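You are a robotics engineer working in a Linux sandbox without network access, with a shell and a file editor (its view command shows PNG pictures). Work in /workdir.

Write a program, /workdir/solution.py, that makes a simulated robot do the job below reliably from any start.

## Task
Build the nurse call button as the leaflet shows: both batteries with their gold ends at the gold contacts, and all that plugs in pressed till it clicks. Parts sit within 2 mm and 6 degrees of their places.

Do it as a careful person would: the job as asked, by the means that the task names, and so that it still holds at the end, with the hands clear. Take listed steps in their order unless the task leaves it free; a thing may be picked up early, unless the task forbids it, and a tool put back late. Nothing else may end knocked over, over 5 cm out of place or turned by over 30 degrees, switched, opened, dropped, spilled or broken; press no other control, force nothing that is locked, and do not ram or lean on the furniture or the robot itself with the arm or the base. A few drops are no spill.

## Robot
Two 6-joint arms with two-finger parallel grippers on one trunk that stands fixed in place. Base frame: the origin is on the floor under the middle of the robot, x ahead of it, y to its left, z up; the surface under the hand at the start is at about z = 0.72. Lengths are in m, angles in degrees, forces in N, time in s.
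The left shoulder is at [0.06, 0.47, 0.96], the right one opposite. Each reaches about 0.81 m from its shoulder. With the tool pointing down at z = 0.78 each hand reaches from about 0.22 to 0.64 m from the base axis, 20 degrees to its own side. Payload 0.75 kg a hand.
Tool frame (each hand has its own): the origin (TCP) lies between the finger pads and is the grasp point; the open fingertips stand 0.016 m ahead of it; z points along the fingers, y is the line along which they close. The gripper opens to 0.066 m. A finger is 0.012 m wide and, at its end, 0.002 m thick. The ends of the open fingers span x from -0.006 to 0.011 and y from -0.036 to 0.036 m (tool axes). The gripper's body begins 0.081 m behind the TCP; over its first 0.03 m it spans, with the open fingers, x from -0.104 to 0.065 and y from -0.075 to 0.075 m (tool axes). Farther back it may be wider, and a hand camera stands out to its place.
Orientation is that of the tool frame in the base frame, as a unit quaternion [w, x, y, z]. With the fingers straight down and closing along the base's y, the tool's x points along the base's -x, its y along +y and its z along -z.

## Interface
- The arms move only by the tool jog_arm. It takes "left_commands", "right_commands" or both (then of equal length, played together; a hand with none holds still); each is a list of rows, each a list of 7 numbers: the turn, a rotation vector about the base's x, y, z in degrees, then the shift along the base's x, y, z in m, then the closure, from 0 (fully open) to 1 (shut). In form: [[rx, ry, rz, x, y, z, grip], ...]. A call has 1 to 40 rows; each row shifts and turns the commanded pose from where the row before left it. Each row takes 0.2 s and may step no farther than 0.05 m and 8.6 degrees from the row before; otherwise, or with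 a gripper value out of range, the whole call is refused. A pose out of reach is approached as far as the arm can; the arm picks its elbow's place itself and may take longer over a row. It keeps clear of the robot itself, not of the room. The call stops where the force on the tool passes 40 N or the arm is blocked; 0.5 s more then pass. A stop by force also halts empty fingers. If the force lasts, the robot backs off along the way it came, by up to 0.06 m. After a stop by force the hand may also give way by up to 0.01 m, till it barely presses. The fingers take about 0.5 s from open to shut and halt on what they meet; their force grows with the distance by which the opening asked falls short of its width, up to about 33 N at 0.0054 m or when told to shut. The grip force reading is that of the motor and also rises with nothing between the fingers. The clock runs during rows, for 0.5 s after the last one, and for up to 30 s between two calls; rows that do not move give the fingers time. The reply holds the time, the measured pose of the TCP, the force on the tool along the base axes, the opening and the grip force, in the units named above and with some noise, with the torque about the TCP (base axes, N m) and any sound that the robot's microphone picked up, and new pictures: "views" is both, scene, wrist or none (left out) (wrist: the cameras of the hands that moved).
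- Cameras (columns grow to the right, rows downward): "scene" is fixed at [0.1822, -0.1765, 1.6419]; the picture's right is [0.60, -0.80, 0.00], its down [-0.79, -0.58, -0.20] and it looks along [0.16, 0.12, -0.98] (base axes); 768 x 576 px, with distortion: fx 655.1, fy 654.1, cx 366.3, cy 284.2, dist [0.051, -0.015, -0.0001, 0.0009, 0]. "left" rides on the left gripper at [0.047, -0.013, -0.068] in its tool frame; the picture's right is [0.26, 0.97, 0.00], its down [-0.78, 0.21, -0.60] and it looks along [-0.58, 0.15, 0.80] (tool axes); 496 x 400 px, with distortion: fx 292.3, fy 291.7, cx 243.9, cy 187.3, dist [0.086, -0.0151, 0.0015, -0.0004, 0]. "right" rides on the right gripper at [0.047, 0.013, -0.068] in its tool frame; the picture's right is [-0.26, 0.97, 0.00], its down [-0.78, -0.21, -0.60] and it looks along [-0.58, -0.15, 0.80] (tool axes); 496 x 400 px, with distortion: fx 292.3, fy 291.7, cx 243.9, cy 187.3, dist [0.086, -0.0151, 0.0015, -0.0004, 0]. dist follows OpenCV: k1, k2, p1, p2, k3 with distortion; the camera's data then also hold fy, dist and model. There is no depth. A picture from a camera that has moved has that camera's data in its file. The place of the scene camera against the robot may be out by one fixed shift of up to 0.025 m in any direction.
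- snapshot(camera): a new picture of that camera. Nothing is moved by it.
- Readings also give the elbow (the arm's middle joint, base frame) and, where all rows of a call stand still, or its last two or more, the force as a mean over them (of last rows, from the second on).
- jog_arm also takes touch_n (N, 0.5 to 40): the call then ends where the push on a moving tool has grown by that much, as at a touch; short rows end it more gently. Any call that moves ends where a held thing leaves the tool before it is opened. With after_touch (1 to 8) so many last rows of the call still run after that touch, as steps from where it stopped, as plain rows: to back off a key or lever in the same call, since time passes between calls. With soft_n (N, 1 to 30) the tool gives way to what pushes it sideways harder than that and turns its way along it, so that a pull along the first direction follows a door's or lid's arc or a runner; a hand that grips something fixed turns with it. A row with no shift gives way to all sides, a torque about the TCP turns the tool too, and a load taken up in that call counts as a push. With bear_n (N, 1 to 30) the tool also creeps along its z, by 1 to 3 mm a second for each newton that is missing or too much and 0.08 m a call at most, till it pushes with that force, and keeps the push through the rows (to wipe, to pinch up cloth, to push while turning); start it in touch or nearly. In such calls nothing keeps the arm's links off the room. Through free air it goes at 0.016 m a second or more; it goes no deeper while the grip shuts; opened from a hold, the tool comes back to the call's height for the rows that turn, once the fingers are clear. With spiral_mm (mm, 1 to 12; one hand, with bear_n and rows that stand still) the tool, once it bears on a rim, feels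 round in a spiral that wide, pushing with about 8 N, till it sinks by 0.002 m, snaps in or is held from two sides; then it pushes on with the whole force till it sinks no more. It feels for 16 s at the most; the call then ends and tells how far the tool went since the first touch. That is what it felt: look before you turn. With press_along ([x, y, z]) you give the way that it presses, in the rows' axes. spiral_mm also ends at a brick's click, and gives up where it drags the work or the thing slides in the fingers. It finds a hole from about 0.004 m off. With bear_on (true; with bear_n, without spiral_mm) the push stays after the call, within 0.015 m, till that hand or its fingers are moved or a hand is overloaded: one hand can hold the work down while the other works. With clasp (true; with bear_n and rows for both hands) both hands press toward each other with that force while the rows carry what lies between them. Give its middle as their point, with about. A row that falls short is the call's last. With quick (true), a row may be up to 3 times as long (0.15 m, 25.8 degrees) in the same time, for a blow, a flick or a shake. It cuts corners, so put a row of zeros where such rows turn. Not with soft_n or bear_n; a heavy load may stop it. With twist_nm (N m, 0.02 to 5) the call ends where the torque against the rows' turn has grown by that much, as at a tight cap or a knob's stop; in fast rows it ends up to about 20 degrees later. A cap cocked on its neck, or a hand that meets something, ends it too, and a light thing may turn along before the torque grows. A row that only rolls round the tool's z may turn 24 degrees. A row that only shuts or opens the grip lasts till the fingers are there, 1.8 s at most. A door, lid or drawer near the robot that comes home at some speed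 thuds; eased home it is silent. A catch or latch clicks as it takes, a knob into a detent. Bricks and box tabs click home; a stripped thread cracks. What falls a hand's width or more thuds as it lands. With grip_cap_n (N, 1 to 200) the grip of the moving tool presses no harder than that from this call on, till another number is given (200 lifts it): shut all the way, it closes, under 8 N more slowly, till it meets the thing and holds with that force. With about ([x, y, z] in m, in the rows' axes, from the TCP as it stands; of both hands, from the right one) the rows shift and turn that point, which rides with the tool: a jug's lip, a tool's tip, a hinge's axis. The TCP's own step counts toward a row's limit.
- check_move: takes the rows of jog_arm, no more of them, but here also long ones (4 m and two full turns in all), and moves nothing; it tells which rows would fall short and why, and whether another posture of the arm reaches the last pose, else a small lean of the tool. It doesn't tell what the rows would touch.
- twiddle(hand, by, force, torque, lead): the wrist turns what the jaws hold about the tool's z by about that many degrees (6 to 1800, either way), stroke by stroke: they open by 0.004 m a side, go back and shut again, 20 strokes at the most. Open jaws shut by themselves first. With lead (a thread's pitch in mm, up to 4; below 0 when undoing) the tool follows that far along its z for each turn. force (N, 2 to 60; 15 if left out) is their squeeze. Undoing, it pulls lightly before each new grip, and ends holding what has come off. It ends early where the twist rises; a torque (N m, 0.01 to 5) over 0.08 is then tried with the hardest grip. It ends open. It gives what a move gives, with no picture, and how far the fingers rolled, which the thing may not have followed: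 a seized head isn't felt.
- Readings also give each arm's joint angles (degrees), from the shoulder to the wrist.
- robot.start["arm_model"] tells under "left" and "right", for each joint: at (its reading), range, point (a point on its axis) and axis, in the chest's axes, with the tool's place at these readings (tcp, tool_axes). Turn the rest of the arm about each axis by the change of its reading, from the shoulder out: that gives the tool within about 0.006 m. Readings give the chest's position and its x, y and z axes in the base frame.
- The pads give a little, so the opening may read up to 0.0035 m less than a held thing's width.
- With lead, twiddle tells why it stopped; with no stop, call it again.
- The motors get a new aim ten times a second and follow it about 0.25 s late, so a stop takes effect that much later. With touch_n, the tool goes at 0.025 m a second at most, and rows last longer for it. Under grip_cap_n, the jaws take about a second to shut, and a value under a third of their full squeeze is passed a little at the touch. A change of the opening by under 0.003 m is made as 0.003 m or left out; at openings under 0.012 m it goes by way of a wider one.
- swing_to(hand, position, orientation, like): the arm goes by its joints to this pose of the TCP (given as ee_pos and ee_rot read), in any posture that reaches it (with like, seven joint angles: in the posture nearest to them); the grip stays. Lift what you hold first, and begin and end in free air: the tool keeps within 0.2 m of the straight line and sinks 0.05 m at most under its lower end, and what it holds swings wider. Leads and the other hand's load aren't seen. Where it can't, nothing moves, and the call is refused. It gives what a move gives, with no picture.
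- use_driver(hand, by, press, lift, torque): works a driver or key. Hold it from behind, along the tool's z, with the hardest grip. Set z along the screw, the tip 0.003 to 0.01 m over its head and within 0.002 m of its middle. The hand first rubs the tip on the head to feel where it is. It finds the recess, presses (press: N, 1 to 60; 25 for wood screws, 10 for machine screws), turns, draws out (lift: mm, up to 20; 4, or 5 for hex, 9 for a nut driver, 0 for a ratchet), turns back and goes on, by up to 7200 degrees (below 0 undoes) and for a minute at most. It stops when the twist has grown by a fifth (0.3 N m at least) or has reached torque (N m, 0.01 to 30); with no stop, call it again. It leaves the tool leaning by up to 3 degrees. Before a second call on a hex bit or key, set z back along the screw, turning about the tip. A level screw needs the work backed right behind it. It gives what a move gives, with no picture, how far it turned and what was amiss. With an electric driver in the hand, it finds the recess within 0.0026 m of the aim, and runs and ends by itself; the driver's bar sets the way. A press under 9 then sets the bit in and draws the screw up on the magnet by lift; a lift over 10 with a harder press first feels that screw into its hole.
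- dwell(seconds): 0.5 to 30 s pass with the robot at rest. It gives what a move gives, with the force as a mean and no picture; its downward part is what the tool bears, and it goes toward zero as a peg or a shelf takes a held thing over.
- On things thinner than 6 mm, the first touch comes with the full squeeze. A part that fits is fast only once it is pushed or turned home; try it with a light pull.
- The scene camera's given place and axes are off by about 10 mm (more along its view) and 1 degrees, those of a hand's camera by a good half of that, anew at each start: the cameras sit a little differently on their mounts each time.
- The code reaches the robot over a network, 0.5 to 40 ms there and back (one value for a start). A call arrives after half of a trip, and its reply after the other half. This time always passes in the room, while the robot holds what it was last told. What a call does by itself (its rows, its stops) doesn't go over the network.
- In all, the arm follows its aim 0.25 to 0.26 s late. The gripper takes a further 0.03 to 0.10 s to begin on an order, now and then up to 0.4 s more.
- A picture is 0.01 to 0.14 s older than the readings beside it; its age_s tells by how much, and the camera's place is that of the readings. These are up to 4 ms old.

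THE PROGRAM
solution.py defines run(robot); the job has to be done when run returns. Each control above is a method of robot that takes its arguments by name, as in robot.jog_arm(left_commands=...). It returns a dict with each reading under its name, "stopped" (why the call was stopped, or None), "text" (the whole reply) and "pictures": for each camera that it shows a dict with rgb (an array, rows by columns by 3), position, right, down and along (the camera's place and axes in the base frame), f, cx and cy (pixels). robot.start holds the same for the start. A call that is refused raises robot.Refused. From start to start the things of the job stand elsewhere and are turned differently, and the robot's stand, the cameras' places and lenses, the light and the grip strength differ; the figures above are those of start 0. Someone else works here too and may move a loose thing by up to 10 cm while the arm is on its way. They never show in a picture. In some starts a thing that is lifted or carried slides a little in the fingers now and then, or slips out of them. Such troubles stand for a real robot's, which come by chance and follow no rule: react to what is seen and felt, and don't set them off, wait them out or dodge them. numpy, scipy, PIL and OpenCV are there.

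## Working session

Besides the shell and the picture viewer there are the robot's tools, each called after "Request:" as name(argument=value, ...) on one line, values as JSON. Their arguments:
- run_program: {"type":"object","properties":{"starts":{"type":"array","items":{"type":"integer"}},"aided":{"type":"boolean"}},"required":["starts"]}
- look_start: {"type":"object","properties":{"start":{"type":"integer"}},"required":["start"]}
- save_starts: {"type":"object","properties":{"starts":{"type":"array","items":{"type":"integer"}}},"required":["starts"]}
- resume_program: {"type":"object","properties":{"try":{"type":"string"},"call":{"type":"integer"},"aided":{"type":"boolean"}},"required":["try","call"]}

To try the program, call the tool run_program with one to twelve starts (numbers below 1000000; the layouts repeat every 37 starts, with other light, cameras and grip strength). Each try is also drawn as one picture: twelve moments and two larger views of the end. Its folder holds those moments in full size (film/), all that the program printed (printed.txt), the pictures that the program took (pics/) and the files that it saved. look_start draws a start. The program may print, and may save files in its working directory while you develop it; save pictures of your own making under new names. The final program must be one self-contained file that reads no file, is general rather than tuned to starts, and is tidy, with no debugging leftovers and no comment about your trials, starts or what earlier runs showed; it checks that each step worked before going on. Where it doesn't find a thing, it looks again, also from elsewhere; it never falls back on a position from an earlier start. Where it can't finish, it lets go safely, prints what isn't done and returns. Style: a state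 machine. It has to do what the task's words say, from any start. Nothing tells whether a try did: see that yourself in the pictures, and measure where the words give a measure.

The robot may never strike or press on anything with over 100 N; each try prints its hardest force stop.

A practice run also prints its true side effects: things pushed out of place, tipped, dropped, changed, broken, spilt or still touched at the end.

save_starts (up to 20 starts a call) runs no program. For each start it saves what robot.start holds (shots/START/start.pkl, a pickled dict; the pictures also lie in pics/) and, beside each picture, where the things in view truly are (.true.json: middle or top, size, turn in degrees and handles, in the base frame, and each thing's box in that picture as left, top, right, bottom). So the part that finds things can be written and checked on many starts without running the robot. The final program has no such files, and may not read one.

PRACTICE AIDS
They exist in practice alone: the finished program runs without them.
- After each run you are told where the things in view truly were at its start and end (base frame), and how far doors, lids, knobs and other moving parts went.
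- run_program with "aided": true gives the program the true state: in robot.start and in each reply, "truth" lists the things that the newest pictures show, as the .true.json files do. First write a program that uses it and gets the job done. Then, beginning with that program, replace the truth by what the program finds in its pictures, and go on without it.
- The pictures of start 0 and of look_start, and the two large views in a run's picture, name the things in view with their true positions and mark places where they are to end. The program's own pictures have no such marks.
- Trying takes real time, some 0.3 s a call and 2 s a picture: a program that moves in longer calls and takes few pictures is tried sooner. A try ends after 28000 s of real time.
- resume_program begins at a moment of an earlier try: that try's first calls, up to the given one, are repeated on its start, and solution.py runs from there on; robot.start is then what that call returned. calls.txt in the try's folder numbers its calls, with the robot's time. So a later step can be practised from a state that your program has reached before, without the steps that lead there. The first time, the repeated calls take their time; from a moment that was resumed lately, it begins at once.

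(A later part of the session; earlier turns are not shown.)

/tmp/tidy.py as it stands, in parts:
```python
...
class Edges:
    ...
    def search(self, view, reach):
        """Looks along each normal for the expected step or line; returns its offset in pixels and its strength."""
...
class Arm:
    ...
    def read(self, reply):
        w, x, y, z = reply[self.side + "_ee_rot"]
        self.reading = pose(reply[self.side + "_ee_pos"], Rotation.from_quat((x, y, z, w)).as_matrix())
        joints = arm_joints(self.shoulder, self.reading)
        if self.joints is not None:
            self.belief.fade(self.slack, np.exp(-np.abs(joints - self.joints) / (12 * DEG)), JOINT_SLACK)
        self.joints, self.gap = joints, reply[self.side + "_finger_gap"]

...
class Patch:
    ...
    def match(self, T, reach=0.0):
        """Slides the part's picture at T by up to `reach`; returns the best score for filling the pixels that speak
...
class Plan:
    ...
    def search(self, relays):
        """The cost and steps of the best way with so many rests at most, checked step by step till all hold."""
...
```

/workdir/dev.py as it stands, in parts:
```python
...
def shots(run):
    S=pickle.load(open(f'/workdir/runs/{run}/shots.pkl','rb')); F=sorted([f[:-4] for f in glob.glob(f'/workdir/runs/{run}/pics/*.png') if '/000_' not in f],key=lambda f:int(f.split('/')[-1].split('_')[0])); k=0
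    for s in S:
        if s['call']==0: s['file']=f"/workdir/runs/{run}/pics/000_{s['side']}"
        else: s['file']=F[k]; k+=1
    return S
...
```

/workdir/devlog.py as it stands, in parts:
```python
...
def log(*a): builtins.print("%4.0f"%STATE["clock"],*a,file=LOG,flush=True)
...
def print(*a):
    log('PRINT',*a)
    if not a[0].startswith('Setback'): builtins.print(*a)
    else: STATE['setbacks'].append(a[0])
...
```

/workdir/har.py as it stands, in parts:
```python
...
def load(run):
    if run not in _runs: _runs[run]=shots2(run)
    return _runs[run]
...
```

```bash
cd /workdir && cat src/j_plan.py | sed -n 95,260p; grep -E "plan [lr]|plan held|- insert switch|PRINT" runs/048_start221/log.txt | cut -c1-120 | sed -n 1,90p
```

```text
    """What it costs to push a part home with these tool poses."""
    return (lean(tools) / (17 * DEG)) ** 2 * part.clicks


def free_places(scene, part, attitudes):
    """Poses in which the part, turned in one of these ways, lies on the work board clear of everything else."""
    ground = Ground(scene, part)
    free = (np.abs(ground.height) < MM) & (FIELD_GRID[..., 1] < 0.06)
    room, grid = cv2.distanceTransform(free.astype(np.uint8), cv2.DIST_L2, 5) * CELL, apply(ground.frame, FIELD_GRID)
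    score = np.minimum(room - 0.8 * part.radius, 0.03) - 0.05 * norm(grid - scene.seat(part)[:3, 3])
    score[room < 8 * MM + min(0.8 * part.radius, 0.028)] = -np.inf
    spots = []
    while score.max() > -np.inf and len(spots) < 14:
        spots.append(grid.reshape(-1, 3)[score.argmax()])
        score[norm(grid - spots[-1]) < 0.055] = -np.inf
    ways = [pose(-R @ part.centre - UP * ((part.points - part.centre) @ R[2]).min(), R) for R in attitudes]
    places = [pose(spot) @ way for spot in spots for way in ways]
    places = [T for T in places if room[ground.cells(apply(T, part.points[::5]))].min() > 4 * MM]
    return np.array(places).reshape(-1, 4, 4)


def rests(scene, part):
    """Poses in which the part may be set down, upright or on its way there, and what each costs."""
    angles = [angle for angle in (0, 90, 180) if angle * DEG < 45 * DEG + tilt(scene.pose(part)) * part.topples]
    places = free_places(scene, part, [R for _, choices in tilted_turns(angles, part.alike) for R in choices])
    return places, 2.0 * (tilt(places) > DEG)


def leeway(rot, fees, shift=0):
    """Small moves of the tool, with what each costs: none, turns about its fingertips by these angles either way,
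    and a shift along its x either way."""
    fees = {0: 0} | fees | {-angle: fee for angle, fee in fees.items()}
    moves = [(pose(FINGERTIP, rot(angle * DEG)) @ pose(-FINGERTIP), fee) for angle, fee in fees.items()]
    moves += [(pose((x, 0, 0)), 1.5) for x in (-shift, shift) if shift]
    return [np.array(column) for column in zip(*moves)]


class Reach:
    """What it costs each hold, an arm with a grip, to have a part at each of some places. Whether the hand has room
    there is dear to reckon: it counts as `untried` till it is checked."""

    def __init__(self, part, bodies, holds, places, slack, play=leeway(rot_x, {}), fee=None, untried=0):
        self.part, self.bodies, self.holds, self.places, self.slack = part, bodies, holds, places, slack
        self.play, self.fee, self.choice = play, fee or (lambda tools: 0), {}
        self.cost = np.zeros((len(holds), len(places))) + untried
        for row, (arm, grip) in zip(self.cost, holds):
            tools, fees = self.options(grip, places)
            row += (strain(arm, tools) + fees).min((1, 2))

    def options(self, grip, places):
        tools = places[:, None, None] @ ((self.part.alike @ grip.tool)[:, None] @ self.play[0])
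        return tools, self.play[1] + self.fee(tools) + np.zeros(tools.shape[:3])

    def check(self, hold, place):
        """Puts the true cost in; returns whether that was there already."""
        if (hold, place) in self.choice:
            return True
        arm, grip = self.holds[hold]
        tools, fees = self.options(grip, self.places[[place]])
        opening = gaping(grip, self.slack)
        index, self.cost[hold, place] = best_pose(arm, tools.reshape(-1, 4, 4), opening, self.bodies, fees.ravel(), 12)
        spin, play = divmod(index or 0, len(self.play[0]))
        self.choice[hold, place] = self.part.alike[spin], self.play[0][play]
        return False


class Plan:
    """The cheapest way to bring a part to its place. A hand takes it as it lies, or has it already as `held`; as
    often as need be it is set down at a rest and taken anew, for a `detour` each time. Going straight to the place
    costs `doubt`, and `luck` shuffles the choice after a setback."""

    def __init__(self, scene, part, luck, detour, doubt, held=None):
        lent = [grip for other in scene.parts if other.seated and other.host is part for grip in other.lends]
        self.holds = holds = list(itertools.product(scene.rig.arms, part.grips + lent)) + ([held] if held else [])
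        reach = functools.partial(Reach, part, scene.obstacles(part), holds)
        self.fees, self.detour, self.doubt = [grip.cost for _, grip in holds] + luck(len(holds)), detour, doubt
        rolls = {angle: (angle / 3.8) ** 2 for angle in part.rolls if not part.clicked}
        spins = luck((len(part.alike), 1))
        self.first = reach(scene.pose(part)[None], 3.5 * MM, leeway(rot_x, rolls, 3 * MM), lambda tools: spins)
        if held:
            self.first.cost[:], self.first.cost[-1], self.first.choice[len(holds) - 1, 0] = np.inf, -self.fees[-1], None
        angles = (-4, 4, -8, 8) if rolls and part.topples else ()
        tips = [rot(angle * DEG) for angle in angles for rot in (rot_x, rot_y)]
        seats = scene.seat(part) @ np.array([pose(turn=R) for R in [np.eye(3)] + tips])
        self.last = reach(seats, 3 * MM, fee=lambda tools: aslant(part, tools))
        self.tipped = (tilt(inv(scene.seat(part)) @ seats) / (3 * DEG)) ** 2
        self.cost, self.steps = self.search(0)
        if self.cost > detour + 3 and not part.clicked:
            places, self.resting = rests(scene, part)
            lying = tilt(scene.pose(part)) * part.topples / DEG
            drops = {} if lying < 10 else {12: 1, 24: 3.5} if lying < 135 else {7: 1}
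            if len(places):
                self.leave = reach(pose(3 * MM * UP) @ places, 1.5 * MM, leeway(rot_y, drops), untried=0.5)
                self.take = reach(places, 3.5 * MM, untried=1)
                self.take.cost[len(holds) - bool(held):] = np.inf
                self.cost, self.steps = min((self.cost, self.steps), self.search(3), key=lambda plan: plan[0])

    def search(self, relays):
        """The cost and steps of the best way with so many rests at most, checked step by step till all hold."""
        for _ in range(1500):
            ends, onward = [self.last.cost + self.tipped], []
            for _ in range(relays):
                onward.append(self.take.cost + (self.fees + ends[-1].min(1))[:, None])
                ends.append(self.leave.cost + onward[-1].min(0) + self.resting + self.detour)
            totals = self.first.cost[:, 0] + self.fees + [end.min(1) for end in ends]
            totals[0] += self.doubt
            count, hold = np.unravel_index(totals.argmin(), totals.shape)
            if totals[count, hold] == np.inf:
                break
            steps = [(self.first, hold, 0)]
            for k in range(count, 0, -1):
                rest = ends[k][hold].argmin()
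                steps.append((self.leave, hold, rest))
                hold = onward[k - 1][:, rest].argmin()
                steps.append((self.take, hold, rest))
            steps.append((self.last, hold, ends[0][hold].argmin()))
            if all([table.check(hold, place) for table, hold, place in steps]):
                return totals.min(), steps
        return np.inf, None

    def step(self, index):
        """A step's arm and grip, the pose that the part has there, and how the tool is turned from the grip."""
        table, hold, place = self.steps[index]
        spin, play = table.choice[hold, place]
        return *self.holds[hold], table.places[place] @ spin, play


def let_down(scene, arm, part, opening):
    """A free place for the held part: upright if the hand can do that, else as the upright hand has it."""
    hold, spins = scene.belief.value[part], turns(24)[:, :3, :3]
    places = free_places(scene, part, [spin @ R for R in (np.eye(3), DOWN @ hold[:3, :3]) for spin in spins])
    drops = np.maximum(scene.pose(scene.mat)[2, 3] + 2 * MM - places[:, 2] @ inv(hold) @ np.r_[FINGERTIP, 1], 0)
    places[:, 2, 3] += drops
    costs = 4.0 * (tilt(places) > DEG) + drops / MM
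    index, _ = best_pose(arm, places @ inv(hold), opening, scene.obstacles(part), costs, 200)
    return None if index is None else places[index]


def vantage(scene, arms, spot, distance, direction=UP):
    """An arm and a pose for its tool from which its camera sees the spot, from about that distance and direction."""
    bodies, floor, options, costs = scene.obstacles(), scene.pose(scene.mat)[2, 3], [], []
    for arm in arms:
        mount = scene.belief.value[arm.mount]
        for aim, stretch in itertools.product((-0.25, 0), (1, 1.2, 1.5)):
            ray = mount[:3, :3] @ unit(np.array([0, aim, 1]))
            tools = LOOK_TURNS.copy()
            tools[:, :3, 3] = spot - tools[:, :3, :3] @ (mount[:3, 3] + ray * distance * stretch)
            askew = norm(tools[:, :3, :3] @ ray + unit(direction)) / 0.3
            cost = 0.4 * strain(arm, tools) + askew ** 2 + 4 * (stretch - 1) + 0.5 * norm(arm.solve(tools) - arm.joints)
            costs.append(np.where(tools[:, 2, 3] > floor + HEADROOM + 0.016, cost, np.inf))
            options += [(arm, tool) for tool in tools]

    def hindrance(index):
        arm, tool = options[index]
        eye, points = apply(tool, scene.belief.value[arm.mount][:3, 3]), apply(tool, hand_points(round(WIDEST / MM))[0])
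        low = points[:, 2].min() < floor + HEADROOM
        if low or barred(arm, arm.solve(tool)) or distances(bodies, points).min() < 0.016:
            return np.inf
        return 6 * (cast(bodies, eye, unit(spot - eye)[None])[0][0] < norm(spot - eye) - 0.025)

    index, _ = cheapest(np.concatenate(costs), hindrance, 1500)
    if index is None:
        raise Trouble("no hand can look there")
    return options[index]


 190    plan lw36:10>9 cost 1.9 1.1s
 211    plan held>10 cost 1.9 0.6s
 262    plan lw16:7>8 cost 0.7 1.0s
 292    plan held>6 cost 0.4 0.2s
 324 - plan lamp left #110 cpu 156   
 324    plan lw13:1>1 cost 0.2 0.7s
 355    plan held>1 cost 0.2 0.4s
 402 - plan radio left #150 cpu 175   
 402    plan lw20:17>18 cost 3.4 0.7s
 431    plan held>17 cost 2.2 0.3s
 463    plan lw14:9>9 cost 1.4 0.4s
 488    plan held>8 cost 2.1 0.2s
 496 - insert switch left #205 cpu 186   [-0.2  0.2 -1.4] [0.3 1.  0.2]
 518    plan held>7 cost 2.5 0.4s
 523 - insert switch left #231 cpu 189   [-0.1  0.1 -1.4] [1.1 2.2 0.4]
 566    plan held>7 cost 2.5 0.3s
 571 - insert switch left #275 cpu 192   [-0.1  0.1 -1.3] [1.3 2.6 0.7]
 584 PRINT Setback: the switch does not go in.
 586    plan held>7 lw14:9>9 cost 3.7 0.6s
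 660    plan lw14:9>8 cost 1.5 0.3s
 696    plan held>8 cost 0.8 0.1s
 704 - insert switch left #339 cpu 227   [ 0.  -0.1  1.5] [ 1.   0.8 -0.2]
 813    plan lw14:28>39~24 lw14:9>9 cost 15.3 4.0s
 851    plan held>39~24 lw14:9>9 cost 9.1 1.2s
 876    plan lw14:9>9 cost 1.9 0.3s
 908    plan held>9 cost 1.3 0.2s
 918 - insert switch left #440 cpu 278   [-0.5  0.1 -0.2] [ 0.6  0.  -0.1]
 936    plan held>9 cost 1.4 0.1s
 940 - insert switch left #462 cpu 281   [-0.5  0.2 -0.1] [ 1.  -0.3  0.1]
 963    plan held>9 cost 1.6 0.2s
 968 - insert switch left #488 cpu 284   [-0.3  0.1 -0.5] [ 1.6 -0.3 -0.1]
 989 PRINT Setback: the switch does not go in.
 991    plan held>9 lw14:9>9 cost 5.7 0.6s
1045    plan lw14:0>3t3 cost 4.9 0.4s
1074    plan held>1 lw14:9>8t3 cost 6.1 0.7s
1103    plan lw14:8>8t2 cost 2.1 0.3s
1122    plan held>8 cost 2.7 0.4s
1128 - insert switch left #588 cpu 312   [ 0.3 -0.1 -1.5] [ 1.5  0.9 -0.5]
1142 PRINT Setback: the switch cannot be lined up with its place.
1143    plan held>8 cost 2.9 0.5s
1148 - insert switch left #606 cpu 314   [-0.   0.2 -0.9] [ 1.6  1.2 -0.2]
1169    plan held>7 cost 2.2 0.2s
1182 - insert switch left #632 cpu 317   [ 0.3  0.1 -1.7] [ 1.9  1.8 -0.3]
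1204 PRINT Setback: the switch does not go in.
1205    plan held>7 lw14:9>9 cost 5.9 0.4s
1263    plan lw14:10>8 cost 2.6 0.3s
1297    plan held>8 cost 1.4 0.1s
1304 - insert switch left #705 cpu 336   [-1.6 -0.  -0.1] [ 0.1 -1.2 -0.4]
1372    plan held>8 cost 3.8 0.3s
1377 - insert switch left #772 cpu 339   [-1.7 -0.1 -2.5] [-0.3 -1.2  0.5]
1391 PRINT Setback: the switch cannot be lined up with its place.
1393    plan held>9 cost 2.8 0.4s
1397 - insert switch left #790 cpu 341   [-2.3  0.1 -0.9] [-0.2 -1.   0.3]
1415 PRINT Setback: the switch does not go in.
1417    plan held>9 lw14:9>9 cost 4.6 0.4s
1475    plan lw14:9>9 cost 3.2 0.2s
1512    plan held>8 cost 1.7 0.1s
1518 - insert switch left #862 cpu 360   [-0.  0. -1.] [-0.2  1.1  0.1]
1558    plan rw14:8>13t10 cost 2.4 0.6s
1579    plan held>13t10 cost 1.5 0.2s
1609    plan rw14:1>10t10 cost 1.5 0.6s
1623    plan held>10t10 cost 0.9 0.2s
1733    plan lw58:9>9 cost 1.4 0.2s
1771    plan held>9 cost 0.6 0.2s
1800    plan held>9 cost 0.7 0.2s
1839    plan held>8 cost 0.7 0.2s
1870 PRINT Setback: the cover does not go in.
1872    plan held>8 lw58:9>9 cost 3.6 0.5s
1952    plan lw58:9>9 cost 1.9 0.3s
1984    plan held>9 cost 1.5 0.1s
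2022    plan held>7 cost 2.1 0.2s
2055    plan held>4 lw58:9>9 cost 3.5 0.6s
2095    plan lw58:10>9 cost 2.5 0.2s
2130    plan held>10 cost 0.7 0.2s
2170    plan held>6 cost 0.9 0.3s
2207    plan held>2 cost 2.0 0.3s
2314 PRINT Setback: the cover does not go in.
2315    plan held>4 lw58:9>9 cost 5.5 0.5s
2405    plan lw58:9>9 cost 3.8 0.3s
2419 PRINT Setback: the cover is not where it was.
2438    plan lw58:10>9 cost 7.6 0.7s
2472 PRINT Setback: the fingers do not get round the cover.
2491    plan lw58:9>9 cost 2.7 0.3s
2524 PRINT Setback: the fingers do not get round the cover.
2543    plan lw58:10>9 cost 4.3 0.3s
2578 PRINT Setback: the fingers do not get round the cover.
2582    plan lw58:18>18 cost 3.6 0.3s
2603 PRINT Setback: the fingers do not get round the cover.
2621    plan lw58:18>18 cost 4.3 0.3s
2651 PRINT Setback: the fingers do not get round the cover.
```

```bash
cd /workdir && cat > t81.py <<'E'
import glob,re,collections
rows=[]
clickf=collections.defaultdict(list)
for f in sorted(glob.glob('runs/04[0-8]*/log.txt')+glob.glob('runs/03[5-9]*/log.txt')):
    L=open(f).read().split('\n')
    blocks=[];cur=None
    for l in L:
        m=re.match(r' *\d+ (-|==) (\w+) (circuit board|work board|\w+) ',l)
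        if m: cur=[m[2],m[3],[l]]; blocks.append(cur)
        elif cur: cur[2].append(l)
    for i,b in enumerate(blocks):
        if b[0]=='inspect':
            r=[l for l in b[2] if re.search(r' v\d+ '+b[1]+' ',l)]
            if r and not any(' ok ' in l for l in r) and i+1<len(blocks) and blocks[i+1][0]=='decide':
                print(f[5:-8],b[1],[re.search(r'\d+/\d+',l)[0] for l in r],blocks[i+1][2][0][-75:])
        if b[0]=='press':
            last=None
            for l in b[2]:
                m=re.search(r'push (\d+)',l)
                if m: last=int(m[1])
                if 'snap' in l or 'click' in l: clickf[b[1]].append(last); break
            else: clickf[b[1]].append('no')
for k,v in clickf.items(): print(k,collections.Counter(v))
E
python t81.py
```

```text
048_start221 buzzer ['6/38', '11/69', '19/68'] 9] tilt 1 yaw -0 | err [ -7.5 -49.   12.9] tilt 0 yaw 98 [ 0.  0.  0. -0.] 
048_start221 buzzer ['7/36', '12/67', '10/35']  ] tilt 1 yaw -0 | err [ -7.7 -50.4  12. ] tilt 0 yaw 98 [ 0.  0.  0. -0.] 
lamp Counter({'no': 6, 10: 2, 5: 1})
radio Counter({'no': 7, 15: 3, 23: 2, 5: 1, 26: 1, 29: 1})
lens Counter({15: 14, 10: 8, 5: 1, 23: 1, 'no': 1, 26: 1})
battery Counter({5: 14, 'no': 7, None: 5, 10: 4})
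cover Counter({23: 12, 19: 3, 26: 2, 'no': 2})
key Counter({'no': 20, 5: 2, 10: 1})
switch Counter({None: 1, 29: 1})
```

```bash
cd /workdir && cat > t82.py <<'E'
import glob,re,collections,sys
for f in sorted(glob.glob('runs/04[0-8]*/log.txt')+glob.glob('runs/03[5-9]*/log.txt')):
    L=open(f).read().split('\n')
    blocks=[];cur=None
    for l in L:
        m=re.match(r' *\d+ (-|==) (\w+) (circuit board|work board|\w+) ',l)
        if m: cur=[m[2],m[3],[l]]; blocks.append(cur)
        elif cur: cur[2].append(l)
    for i,b in enumerate(blocks):
        if b[0]=='press' and b[1] in('lamp','radio','buzzer','switch'):
            tr=[re.search(r'push (\w+) (\[.*?\])',l) for l in b[2] if 'push' in l]
            print(f[5:-8],b[1],'CLICK' if any('snap' in l or 'click' in l for l in b[2]) else '-',' '.join(re.sub(r' +',' ',m[2]) for m in tr)[:170])
E
python t82.py; awk '$1>=496 && $1<=584' runs/048_start221/log.txt | grep -E "push|settle|insert|withdraw" | cut -c1-130
```

```text
036_start1 lamp CLICK [1. 0.5 4.6] [-2. 1.3 2.8] [-1.6 2.1 0.1] [-2.4 1.3 1.2]
036_start14 radio - [-0.1 -0.3 5.3] [-1.3 -1.8 5.2] [-1.4 -1.9 5. ] [-1.5 -2. 4.9] [-1.5 -2.2 4.8] [-1.6 -2.2 4.7] [-2.3 -2.3 4.7] [-2.7 -2.6 4.8] [-3.4 -2.1 5.5]
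036_start14 radio - [ 0.6 -0.1 5.5] [-0.5 -0.6 5.8] [-1. -0.5 5.3] [-1.2 -0.5 5.1] [-1.1 -0.6 4.9] [-1.7 -0.5 4.7] [-1.7 -0.5 4.5] [-1.8 -0.5 4.4] [-1.9 -0.3 5.2]
036_start14 radio - [1.6 0.2 4.9] [ 0.9 -0. 5. ] [-0. 0. 4.9] [-0.1 0.1 4.7] [-0.1 0. 4.4] [-0.2 0.1 4.3] [-0.1 0.1 4.3] [-0.1 0.1 4.3] [-0.1 0.1 5.1]
036_start14 radio - [ 0. -0. 4.9] [-1. -0.5 5.1] [-2. -0.5 5. ] [-2.3 -0.5 4.8] [-2. -0.5 4.6] [-2.3 -0.6 4.5] [-2.1 -0.7 4.3] [-2.2 -0.8 4.2] [-2.1 -0.5 4.9]
036_start14 radio - [-2. -1.8 4.2] [-2.6 -2.9 4.4] [-2.9 -3.3 4.3] [-3. -3.4 4.2] [-3.1 -3.4 4.1] [-3.1 -3.7 4. ] [-3.2 -3.7 3.9] [-3.2 -3.7 3.8] [-3.4 -3.4 4.8]
036_start7 radio CLICK [ 0.5 -0.8 6.1] [-0.6 -1.2 4.9] [-1.3 -2.1 3.4] [ 0.3 -1.3 1.4] [ 0.3 -1. 1.9]
041_start32 radio CLICK [1.2 0. 3.3] [-2. -4.4 1.4] [-2.4 -4.8 1.4]
043_start52 lamp - [-0.8 0.7 4.5] [0.5 0.6 3.5] [ 1.8 -0. 2.4] [ 2.5 -0.1 1.6] [2.4 0. 1.2] [2.5 0.1 0.9] [1.6 1. 0.6] [1.6 0.9 0.4]
043_start52 lamp CLICK [-0.5 0.4 4.1] [ 0.7 -0.4 2. ] [-1. 1. -0.5] [-0.9 0.8 -0. ]
045_start1006 radio CLICK [ 0.3 -0.9 6.1] [-0.1 -1.6 5. ] [ 1. -1.2 4.4] [ 1.4 -1.3 2.1] [ 1.1 -1.1 2.4]
045_start118 radio CLICK [0.5 0.5 4.1] [-1.8 -3.7 2.4] [-1.7 -3.6 1.7] [-1.2 -3.3 0.9] [-0.9 -3.6 1.6]
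045_start143 switch CLICK [ 0.9 -0.1 3.9] [ 0.5 -0.2 3.6]
045_start145 radio CLICK [1.2 1. 4.7] [-4.1 -1.2 3. ] [-4. -1.3 2.5] [-3.9 -1.1 2.1] [-3.6 -1.2 1.9] [-1.9 -0.9 0.5] [-2.2 -0.9 1. ]
046_start1006 radio - [ 2.8 -1.1 6.7] [-0.7 -4.8 4.2] [ 0.7 -3.5 3.7] [ 1.3 -3.2 3.4] [ 1.7 -2.5 3. ] [ 1.9 -2.5 2.9] [ 1.8 -2.4 2.9] [ 1.8 -2.5 2.7] [ 1.4 -1.3 4.7]
046_start1006 radio - [0.4 0.3 6.2] [-0.9 -2.3 4.4] [-0.4 -2.2 4. ] [-0.2 -2.4 3.5] [ 0.1 -2.3 3.2] [ 0.3 -2.2 3.1] [ 0.2 -2.1 3.1] [ 0.3 -2. 3. ] [-0.9 -2. 3.8]
046_start1006 radio CLICK [0.3 0. 5.9] [ 0.5 -0.8 5.3] [ 0. -2.3 3.7] [-0. -2.6 3.2] [ 0.3 -2.2 2.9] [ 0.7 -1.5 2.6] [ 0.8 -1.6 0.9] [ 0.3 -1.5 1.8]
046_start155 radio CLICK [1.1 1. 7.1] [-2. -1.4 4.9] [-1.7 -1.2 4.6] [-1. -0.8 4.3] [-0.8 -0.8 4.1] [-0.1 -0.6 2. ] [ 0.3 -0. 2.6]
046_start175 lamp - [-1.6 1. 3.5] [ 1.1 -0.4 3. ] [-0.8 2.6 2.2] [-1.9 3.2 1.7] [-2.3 2.9 1.6] [-2.2 2.8 1.4] [-2.4 2.9 1.3] [-2.7 2.6 1.3] [-4.3 3.2 2.1]
046_start175 lamp - [1.3 1.2 4.3] [-4. 3.1 2.7] [-1.2 4.6 1.6] [0.1 4.7 1.3] [1.1 4.2 1. ] [1.1 4.4 1. ] [0.9 4.7 0.5] [0.8 4.8 0.5] [-1.5 4.9 1.7]
046_start175 lamp CLICK [0.3 1.7 2.6] [-3.8 4.2 -0.3] [-4. 4.2 -0.2]
046_start180 switch CLICK [1. 0.6 6.1] [-0.4 -0.5 5.3] [-1.1 -0.9 4.2] [-1. -1. 3.5] [-0.8 -1. 3.5] [-0.7 -0.9 3.4] [-0.3 -0.6 3.4] [-0.3 -0.9 1.9] [-0.6 -0.5 1.9]
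048_start192 radio CLICK [ 0.1 -0.6 6.4] [-0.5 -1.3 4.4] [-0.1 -1.2 3.7] [ 0.3 -0.9 3.3] [ 0.7 -0.6 3.1] [ 0.9 -0.7 3. ] [ 1.1 -0.9 2.8] [ 1.6 -4.5 0.2] [ 1.1 -4.1 1. ]
048_start210 lamp - [-0.5 0.4 4. ] [ 1.2 -1.1 2.7] [ 2.3 -1.6 1.7] [ 2.4 -1.1 1.3] [ 2.6 -0.7 1. ] [ 2.2 -0.2 1. ] [ 2.3 -0.1 0.8] [2.6 0.1 0.4] [1.6 0.3 2.3]
048_start210 lamp - [-1.7 1.6 4.1] [ 1.6 -1.2 2.2] [ 3.2 -2. 1.3] [ 3.4 -2. 0.9] [ 3.3 -1.5 0.8] [ 3.2 -1.3 0.9] [ 3. -1.2 0.9] [ 3.1 -1. 0.8] [ 2.8 -1.6 3.3]
048_start210 lamp - [1.3 0.4 4.7] [ 4.3 -0.8 2.1] [ 4.3 -0.8 2. ] [ 3.5 -0.1 1.9] [3.5 0.1 1.8] [3.6 0.1 1.7] [3.5 0.4 1.7] [3. 0.8 1.8] [4.8 3.3 1.6]
 496 - insert switch left #205 cpu 186   [-0.2  0.2 -1.4] [0.3 1.  0.2]
 502    settle [ 2.1 -2.  -2.3] -> [ 0.3 -0.1  2.1] [ 0.8  0.9 -0.2] 5
 505      push 4 [ 1.1 -0.9  5.3] [-0.5 -0.8  0. ] F [ 4.5 -4.6  5.5] gap 13.2
 506      push 8 [ 1.  -0.8  5.3] [-0.8 -1.   0. ] F [ 6.1 -6.4 -1. ] gap 13.2
 508    settle [-1.   0.8  2.7] -> [ 0.  -0.1 -1.4] [0.2 0.5 0.2] 1
 512      push 4 [ 0.6 -0.4  4.3] [-0.8 -0.9 -0.1] F [ 6.  -6.5  5.5] gap 13.2
 513      push 8 [-0.5  0.4  5.4] [-0.1 -0.2 -0.2] F [-2.7  1.2  3.2] gap 13.2
 515      push 12 [-0.8  0.9  5.2] [ 0.1 -0.3 -0. ] F [ 5.8 -9.4  7.8] gap 13.2
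 516      push 16 [-1.3  1.2  5.4] [ 0.4 -0.5 -0.4] F [ 10.7 -13.   11.1] gap 13.2
 517      push 19 [-1.3  0.6  5.9] [ 0.1 -1.  -0.2] F [  9.7 -11.   -1.3] gap 13.2
 517 - withdraw switch left #224 cpu 187   [-0.1  0.2 -1.5] [0.5 1.7 0.2]
 523 - insert switch left #231 cpu 189   [-0.1  0.1 -1.4] [1.1 2.2 0.4]
 534    settle [ 2.5 -1.8 -1.8] -> [ 0.7 -0.5 -0.6] [0.1 0.7 0.3] 9
 539      push 4 [ 1.2 -0.7  8.3] [-0.6 -0.7  0.1] F [-9.5  9.6  2.5] gap 13.2
 540      push 8 [ 1.9 -0.4  7.6] [-0.6 -1.  -0. ] F [ 9.  -9.4 -3.5] gap 13.2
 545    settle [-1.9  0.4  0.4] -> [-0.4 -0.1 -0.6] [0.4 0.8 0. ] 4
 550      push 4 [ 0.9 -1.   4.6] [-1.  -1.1 -0.1] F [ 9.2 -9.7  2.8] gap 13.2
 551      push 8 [ 0.7 -0.7  4.8] [-1.  -1.4 -0.1] F [ 6.3 -5.8 -1.1] gap 13.2
 554    settle [-0.7  0.7  3.2] -> [-0.1 -0.1 -0.8] [0.5 0.6 0.1] 2
 559      push 4 [ 1.3 -1.5  8.8] [-0.5 -0.6  0.1] F [-8.2 10.1  2.5] gap 13.2
 561      push 8 [-0.7  2.1  5.9] [ 0.3 -0.1  0. ] F [ 5.4 -6.5  5.1] gap 13.2
 562      push 12 [-0.7  2.3  5.8] [ 0.2 -0.2  0.1] F [ 6.6 -7.8 10.2] gap 13.2
 563      push 16 [-1.2  3.2  5.9] [ 0.6 -0.2 -0.2] F [ 3.  -4.3 14.4] gap 13.2
 564      push 19 [-1.4  3.1  6.1] [ 0.5 -0.3 -0.3] F [ 4.  -3.8 -1.4] gap 13.2
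 564 - withdraw switch left #268 cpu 190   [ 0.   0.1 -1.6] [1.1 2.2 0.4]
 571 - insert switch left #275 cpu 192   [-0.1  0.1 -1.3] [1.3 2.6 0.7]
 575    settle [ 0.  -0.5 -5.9] -> [-0.2 -0.1  0.9] [0.3 0.5 0. ] 3
 578      push 4 [ 0.5 -0.3  4. ] [-0.7 -0.9  0.2] F [ 7.9 -7.2  5. ] gap 13.2
 580      push 8 [-1.   0.9  4.8] [-0.2 -0.2 -0. ] F [ 1.  -2.1  4.7] gap 13.2
 581      push 12 [-1.3  1.2  4.9] [ 0.3 -0.2 -0.3] F [ 0.5 -2.5  5.6] gap 13.2
 582      push 16 [-1.4  1.3  4.9] [ 0.5 -0.2 -0.4] F [ 1.  -4.9  8.5] gap 13.2
 583      push 19 [-1.1  0.6  5.2] [ 0.2 -0.5 -0.4] F [ 10.3 -11.1  -2.6] gap 13.2
 583 - withdraw switch left #286 cpu 193   [-0.1  0.2 -1.4] [1.3 2.7 0.8]
```

```bash
cd /workdir && cat > t83.py <<'E'
import pickle,glob,numpy as np,collections,dev
lo=collections.defaultdict(list); ends=collections.defaultdict(collections.Counter)
for f in sorted(glob.glob('runs/0[34]*/shots.pkl')):
    try: S,I=pickle.load(open(f,'rb'))
    except Exception as e: continue
    seen={}
    for s in S:
        T=s['truth']
        if 'back' not in T: continue
        b=T['back'][0]; a=np.radians(b['yaw']); R=np.array([[np.cos(a),np.sin(a)],[-np.sin(a),np.cos(a)]])
        for k,v in T.items():
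            if k in('back','leaflet') or 'work' in k: continue
            for t in v:
                u=R@(np.array(t['centre'][:2])-b['centre'][:2])*1000
                if abs(u[0])>310 or u[1]<-195 or u[1]>100: seen[k]=np.round(u)
    if seen: print(f[5:-10],int(f.split('start')[1].split('/')[0])%37,{k:tuple(int(x) for x in v) for k,v in seen.items()})
    if S and 'lens' in S[-1]['truth']:
        for k in('lens','key','battery','cover'):
            for t in S[-1]['truth'].get(k,[]): ends[k][round(t['centre'][2]*1000)]+=1
print(dict(ends))
E
python t83.py; grep -n "FIELD" src/*.py | cut -c1-160; grep -n "PLATFORM\b\|^MAT\|MAT_BERTH =" src/*.py | cut -c1-200
```

```text
036_start18 18 {'lens': (135, -199)}
036_start25 25 {'key': (127, -198), 'radio': (-85, -197)}
036_start32 32 {'key': (270, -195), 'radio': (-170, -204)}
036_start34 34 {'lens': (41, -200)}
036_start7 7 {'radio': (-239, -199), 'lamp': (-321, -169)}
040_start29 29 {'radio': (-13, -198)}
040_start32 32 {'radio': (-171, -205), 'key': (270, -195)}
040_start33 33 {'key': (-43, -196)}
040_start36 36 {'key': (271, -195)}
041_start29 29 {'radio': (-12, -196)}
041_start32 32 {'key': (270, -197), 'radio': (-169, -204)}
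041_start33 33 {'key': (-44, -197)}
041_start36 36 {'key': (271, -197)}
042_start36 36 {'key': (271, -195)}
043_start43 6 {'battery': (53, -199)}
043_start48 11 {'lens': (334, -184)}
043_start52 15 {'lens': (-93, -206)}
043_start57 20 {'key': (-144, -196)}
043_start63 26 {'key': (236, -198)}
043_start64 27 {'lamp': (-332, -175)}
043_start67 30 {'lens': (29, -206)}
045_start1006 7 {'lamp': (-322, -171), 'radio': (-238, -199)}
045_start1010 11 {'lens': (333, -184)}
045_start118 7 {'lamp': (-322, -172), 'radio': (-242, -200)}
045_start138 27 {'lamp': (-330, -172)}
045_start143 32 {'key': (271, -195), 'radio': (-174, -206)}
045_start145 34 {'lens': (41, -202)}
046_start1006 7 {'lamp': (-323, -171), 'radio': (-238, -198)}
046_start138 27 {'lamp': (-330, -172)}
046_start155 7 {'lamp': (-321, -170), 'radio': (-239, -198)}
046_start159 11 {'lens': (335, -182)}
046_start163 15 {'lens': (-91, -204)}
046_start168 20 {'key': (-149, -196)}
046_start173 25 {'key': (127, -198), 'radio': (-84, -196)}
046_start174 26 {'key': (234, -195)}
046_start175 27 {'lamp': (-331, -175)}
046_start180 32 {'key': (272, -196), 'radio': (-173, -204)}
046_start182 34 {'lens': (42, -198)}
048_start192 7 {'radio': (-240, -199), 'lamp': (-383, -143)}
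048_start196 11 {'lens': (336, -183)}
048_start200 15 {'lens': (-94, -205)}
048_start205 20 {'key': (-145, -197)}
048_start210 25 {'key': (128, -199), 'radio': (-83, -199)}
048_start211 26 {'key': (232, -196), 'lens': (236, 101)}
048_start212 27 {'lamp': (-331, -178)}
048_start217 32 {'radio': (-168, -203), 'key': (274, -199)}
048_start218 33 {'key': (-41, -196)}
048_start219 34 {'lens': (42, -200)}
048_start221 36 {'key': (270, -198)}
{'lens': Counter({764: 70, 737: 19}), 'key': Counter({764: 69, 737: 13, 733: 5, 732: 2}), 'battery': Counter({745: 111, 736: 32, 746: 26, 747: 1}), 'cover': Counter({748: 70, 742: 18, 793: 1})}
src/i_find.py:5:FIELD, CELL = np.array([[-360, -216], [360, 124]]) * MM, 2 * MM
src/i_find.py:6:FIELD_GRID = np.stack(np.meshgrid(*[np.arange(low, high, CELL) for low, high in FIELD.T], [0.0]), -1)[:, :, 0]
src/i_find.py:55:        ways = apply(self.frame, FIELD_GRID).reshape(-1, 3) - eye
src/i_find.py:57:        self.height = np.maximum(norm(ways) - depth, -MAT_THICKNESS * MM).reshape(FIELD_GRID.shape[:2])
src/i_find.py:60:        cells = np.rint((apply(inv(self.frame), points)[:, :2] - FIELD[0]) / CELL).astype(int)
src/i_find.py:300:    grid = apply(scene.pose(scene.mat), FIELD_GRID + UP * part.centre[2])
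src/j_plan.py:102:    free = (np.abs(ground.height) < MM) & (FIELD_GRID[..., 1] < 0.06)
src/j_plan.py:103:    room, grid = cv2.distanceTransform(free.astype(np.uint8), cv2.DIST_L2, 5) * CELL, apply(ground.frame, FIELD_GRID)
src/k_job.py:102:        grid = apply(scene.pose(scene.mat), FIELD_GRID[5::10, 5::10]).reshape(-1, 3)
src/c_models.py:9:MAT = [box("purple", 0, -50, (-MAT_THICKNESS, 0), 580, 270),
src/c_models.py:14:MAT_BERTH = [box("purple", 0, -50, (-MAT_THICKNESS, 0), 585, 275)]
src/c_models.py:80:PLATFORM = [box("grey", -30, 0, (780, 855), 400, 1200, MUTE)]
src/h_scene.py:37:        return [(t.solids, self.pose(t)) for t in self.things if t.known and t not in without] + [(PLATFORM, pose())]
```

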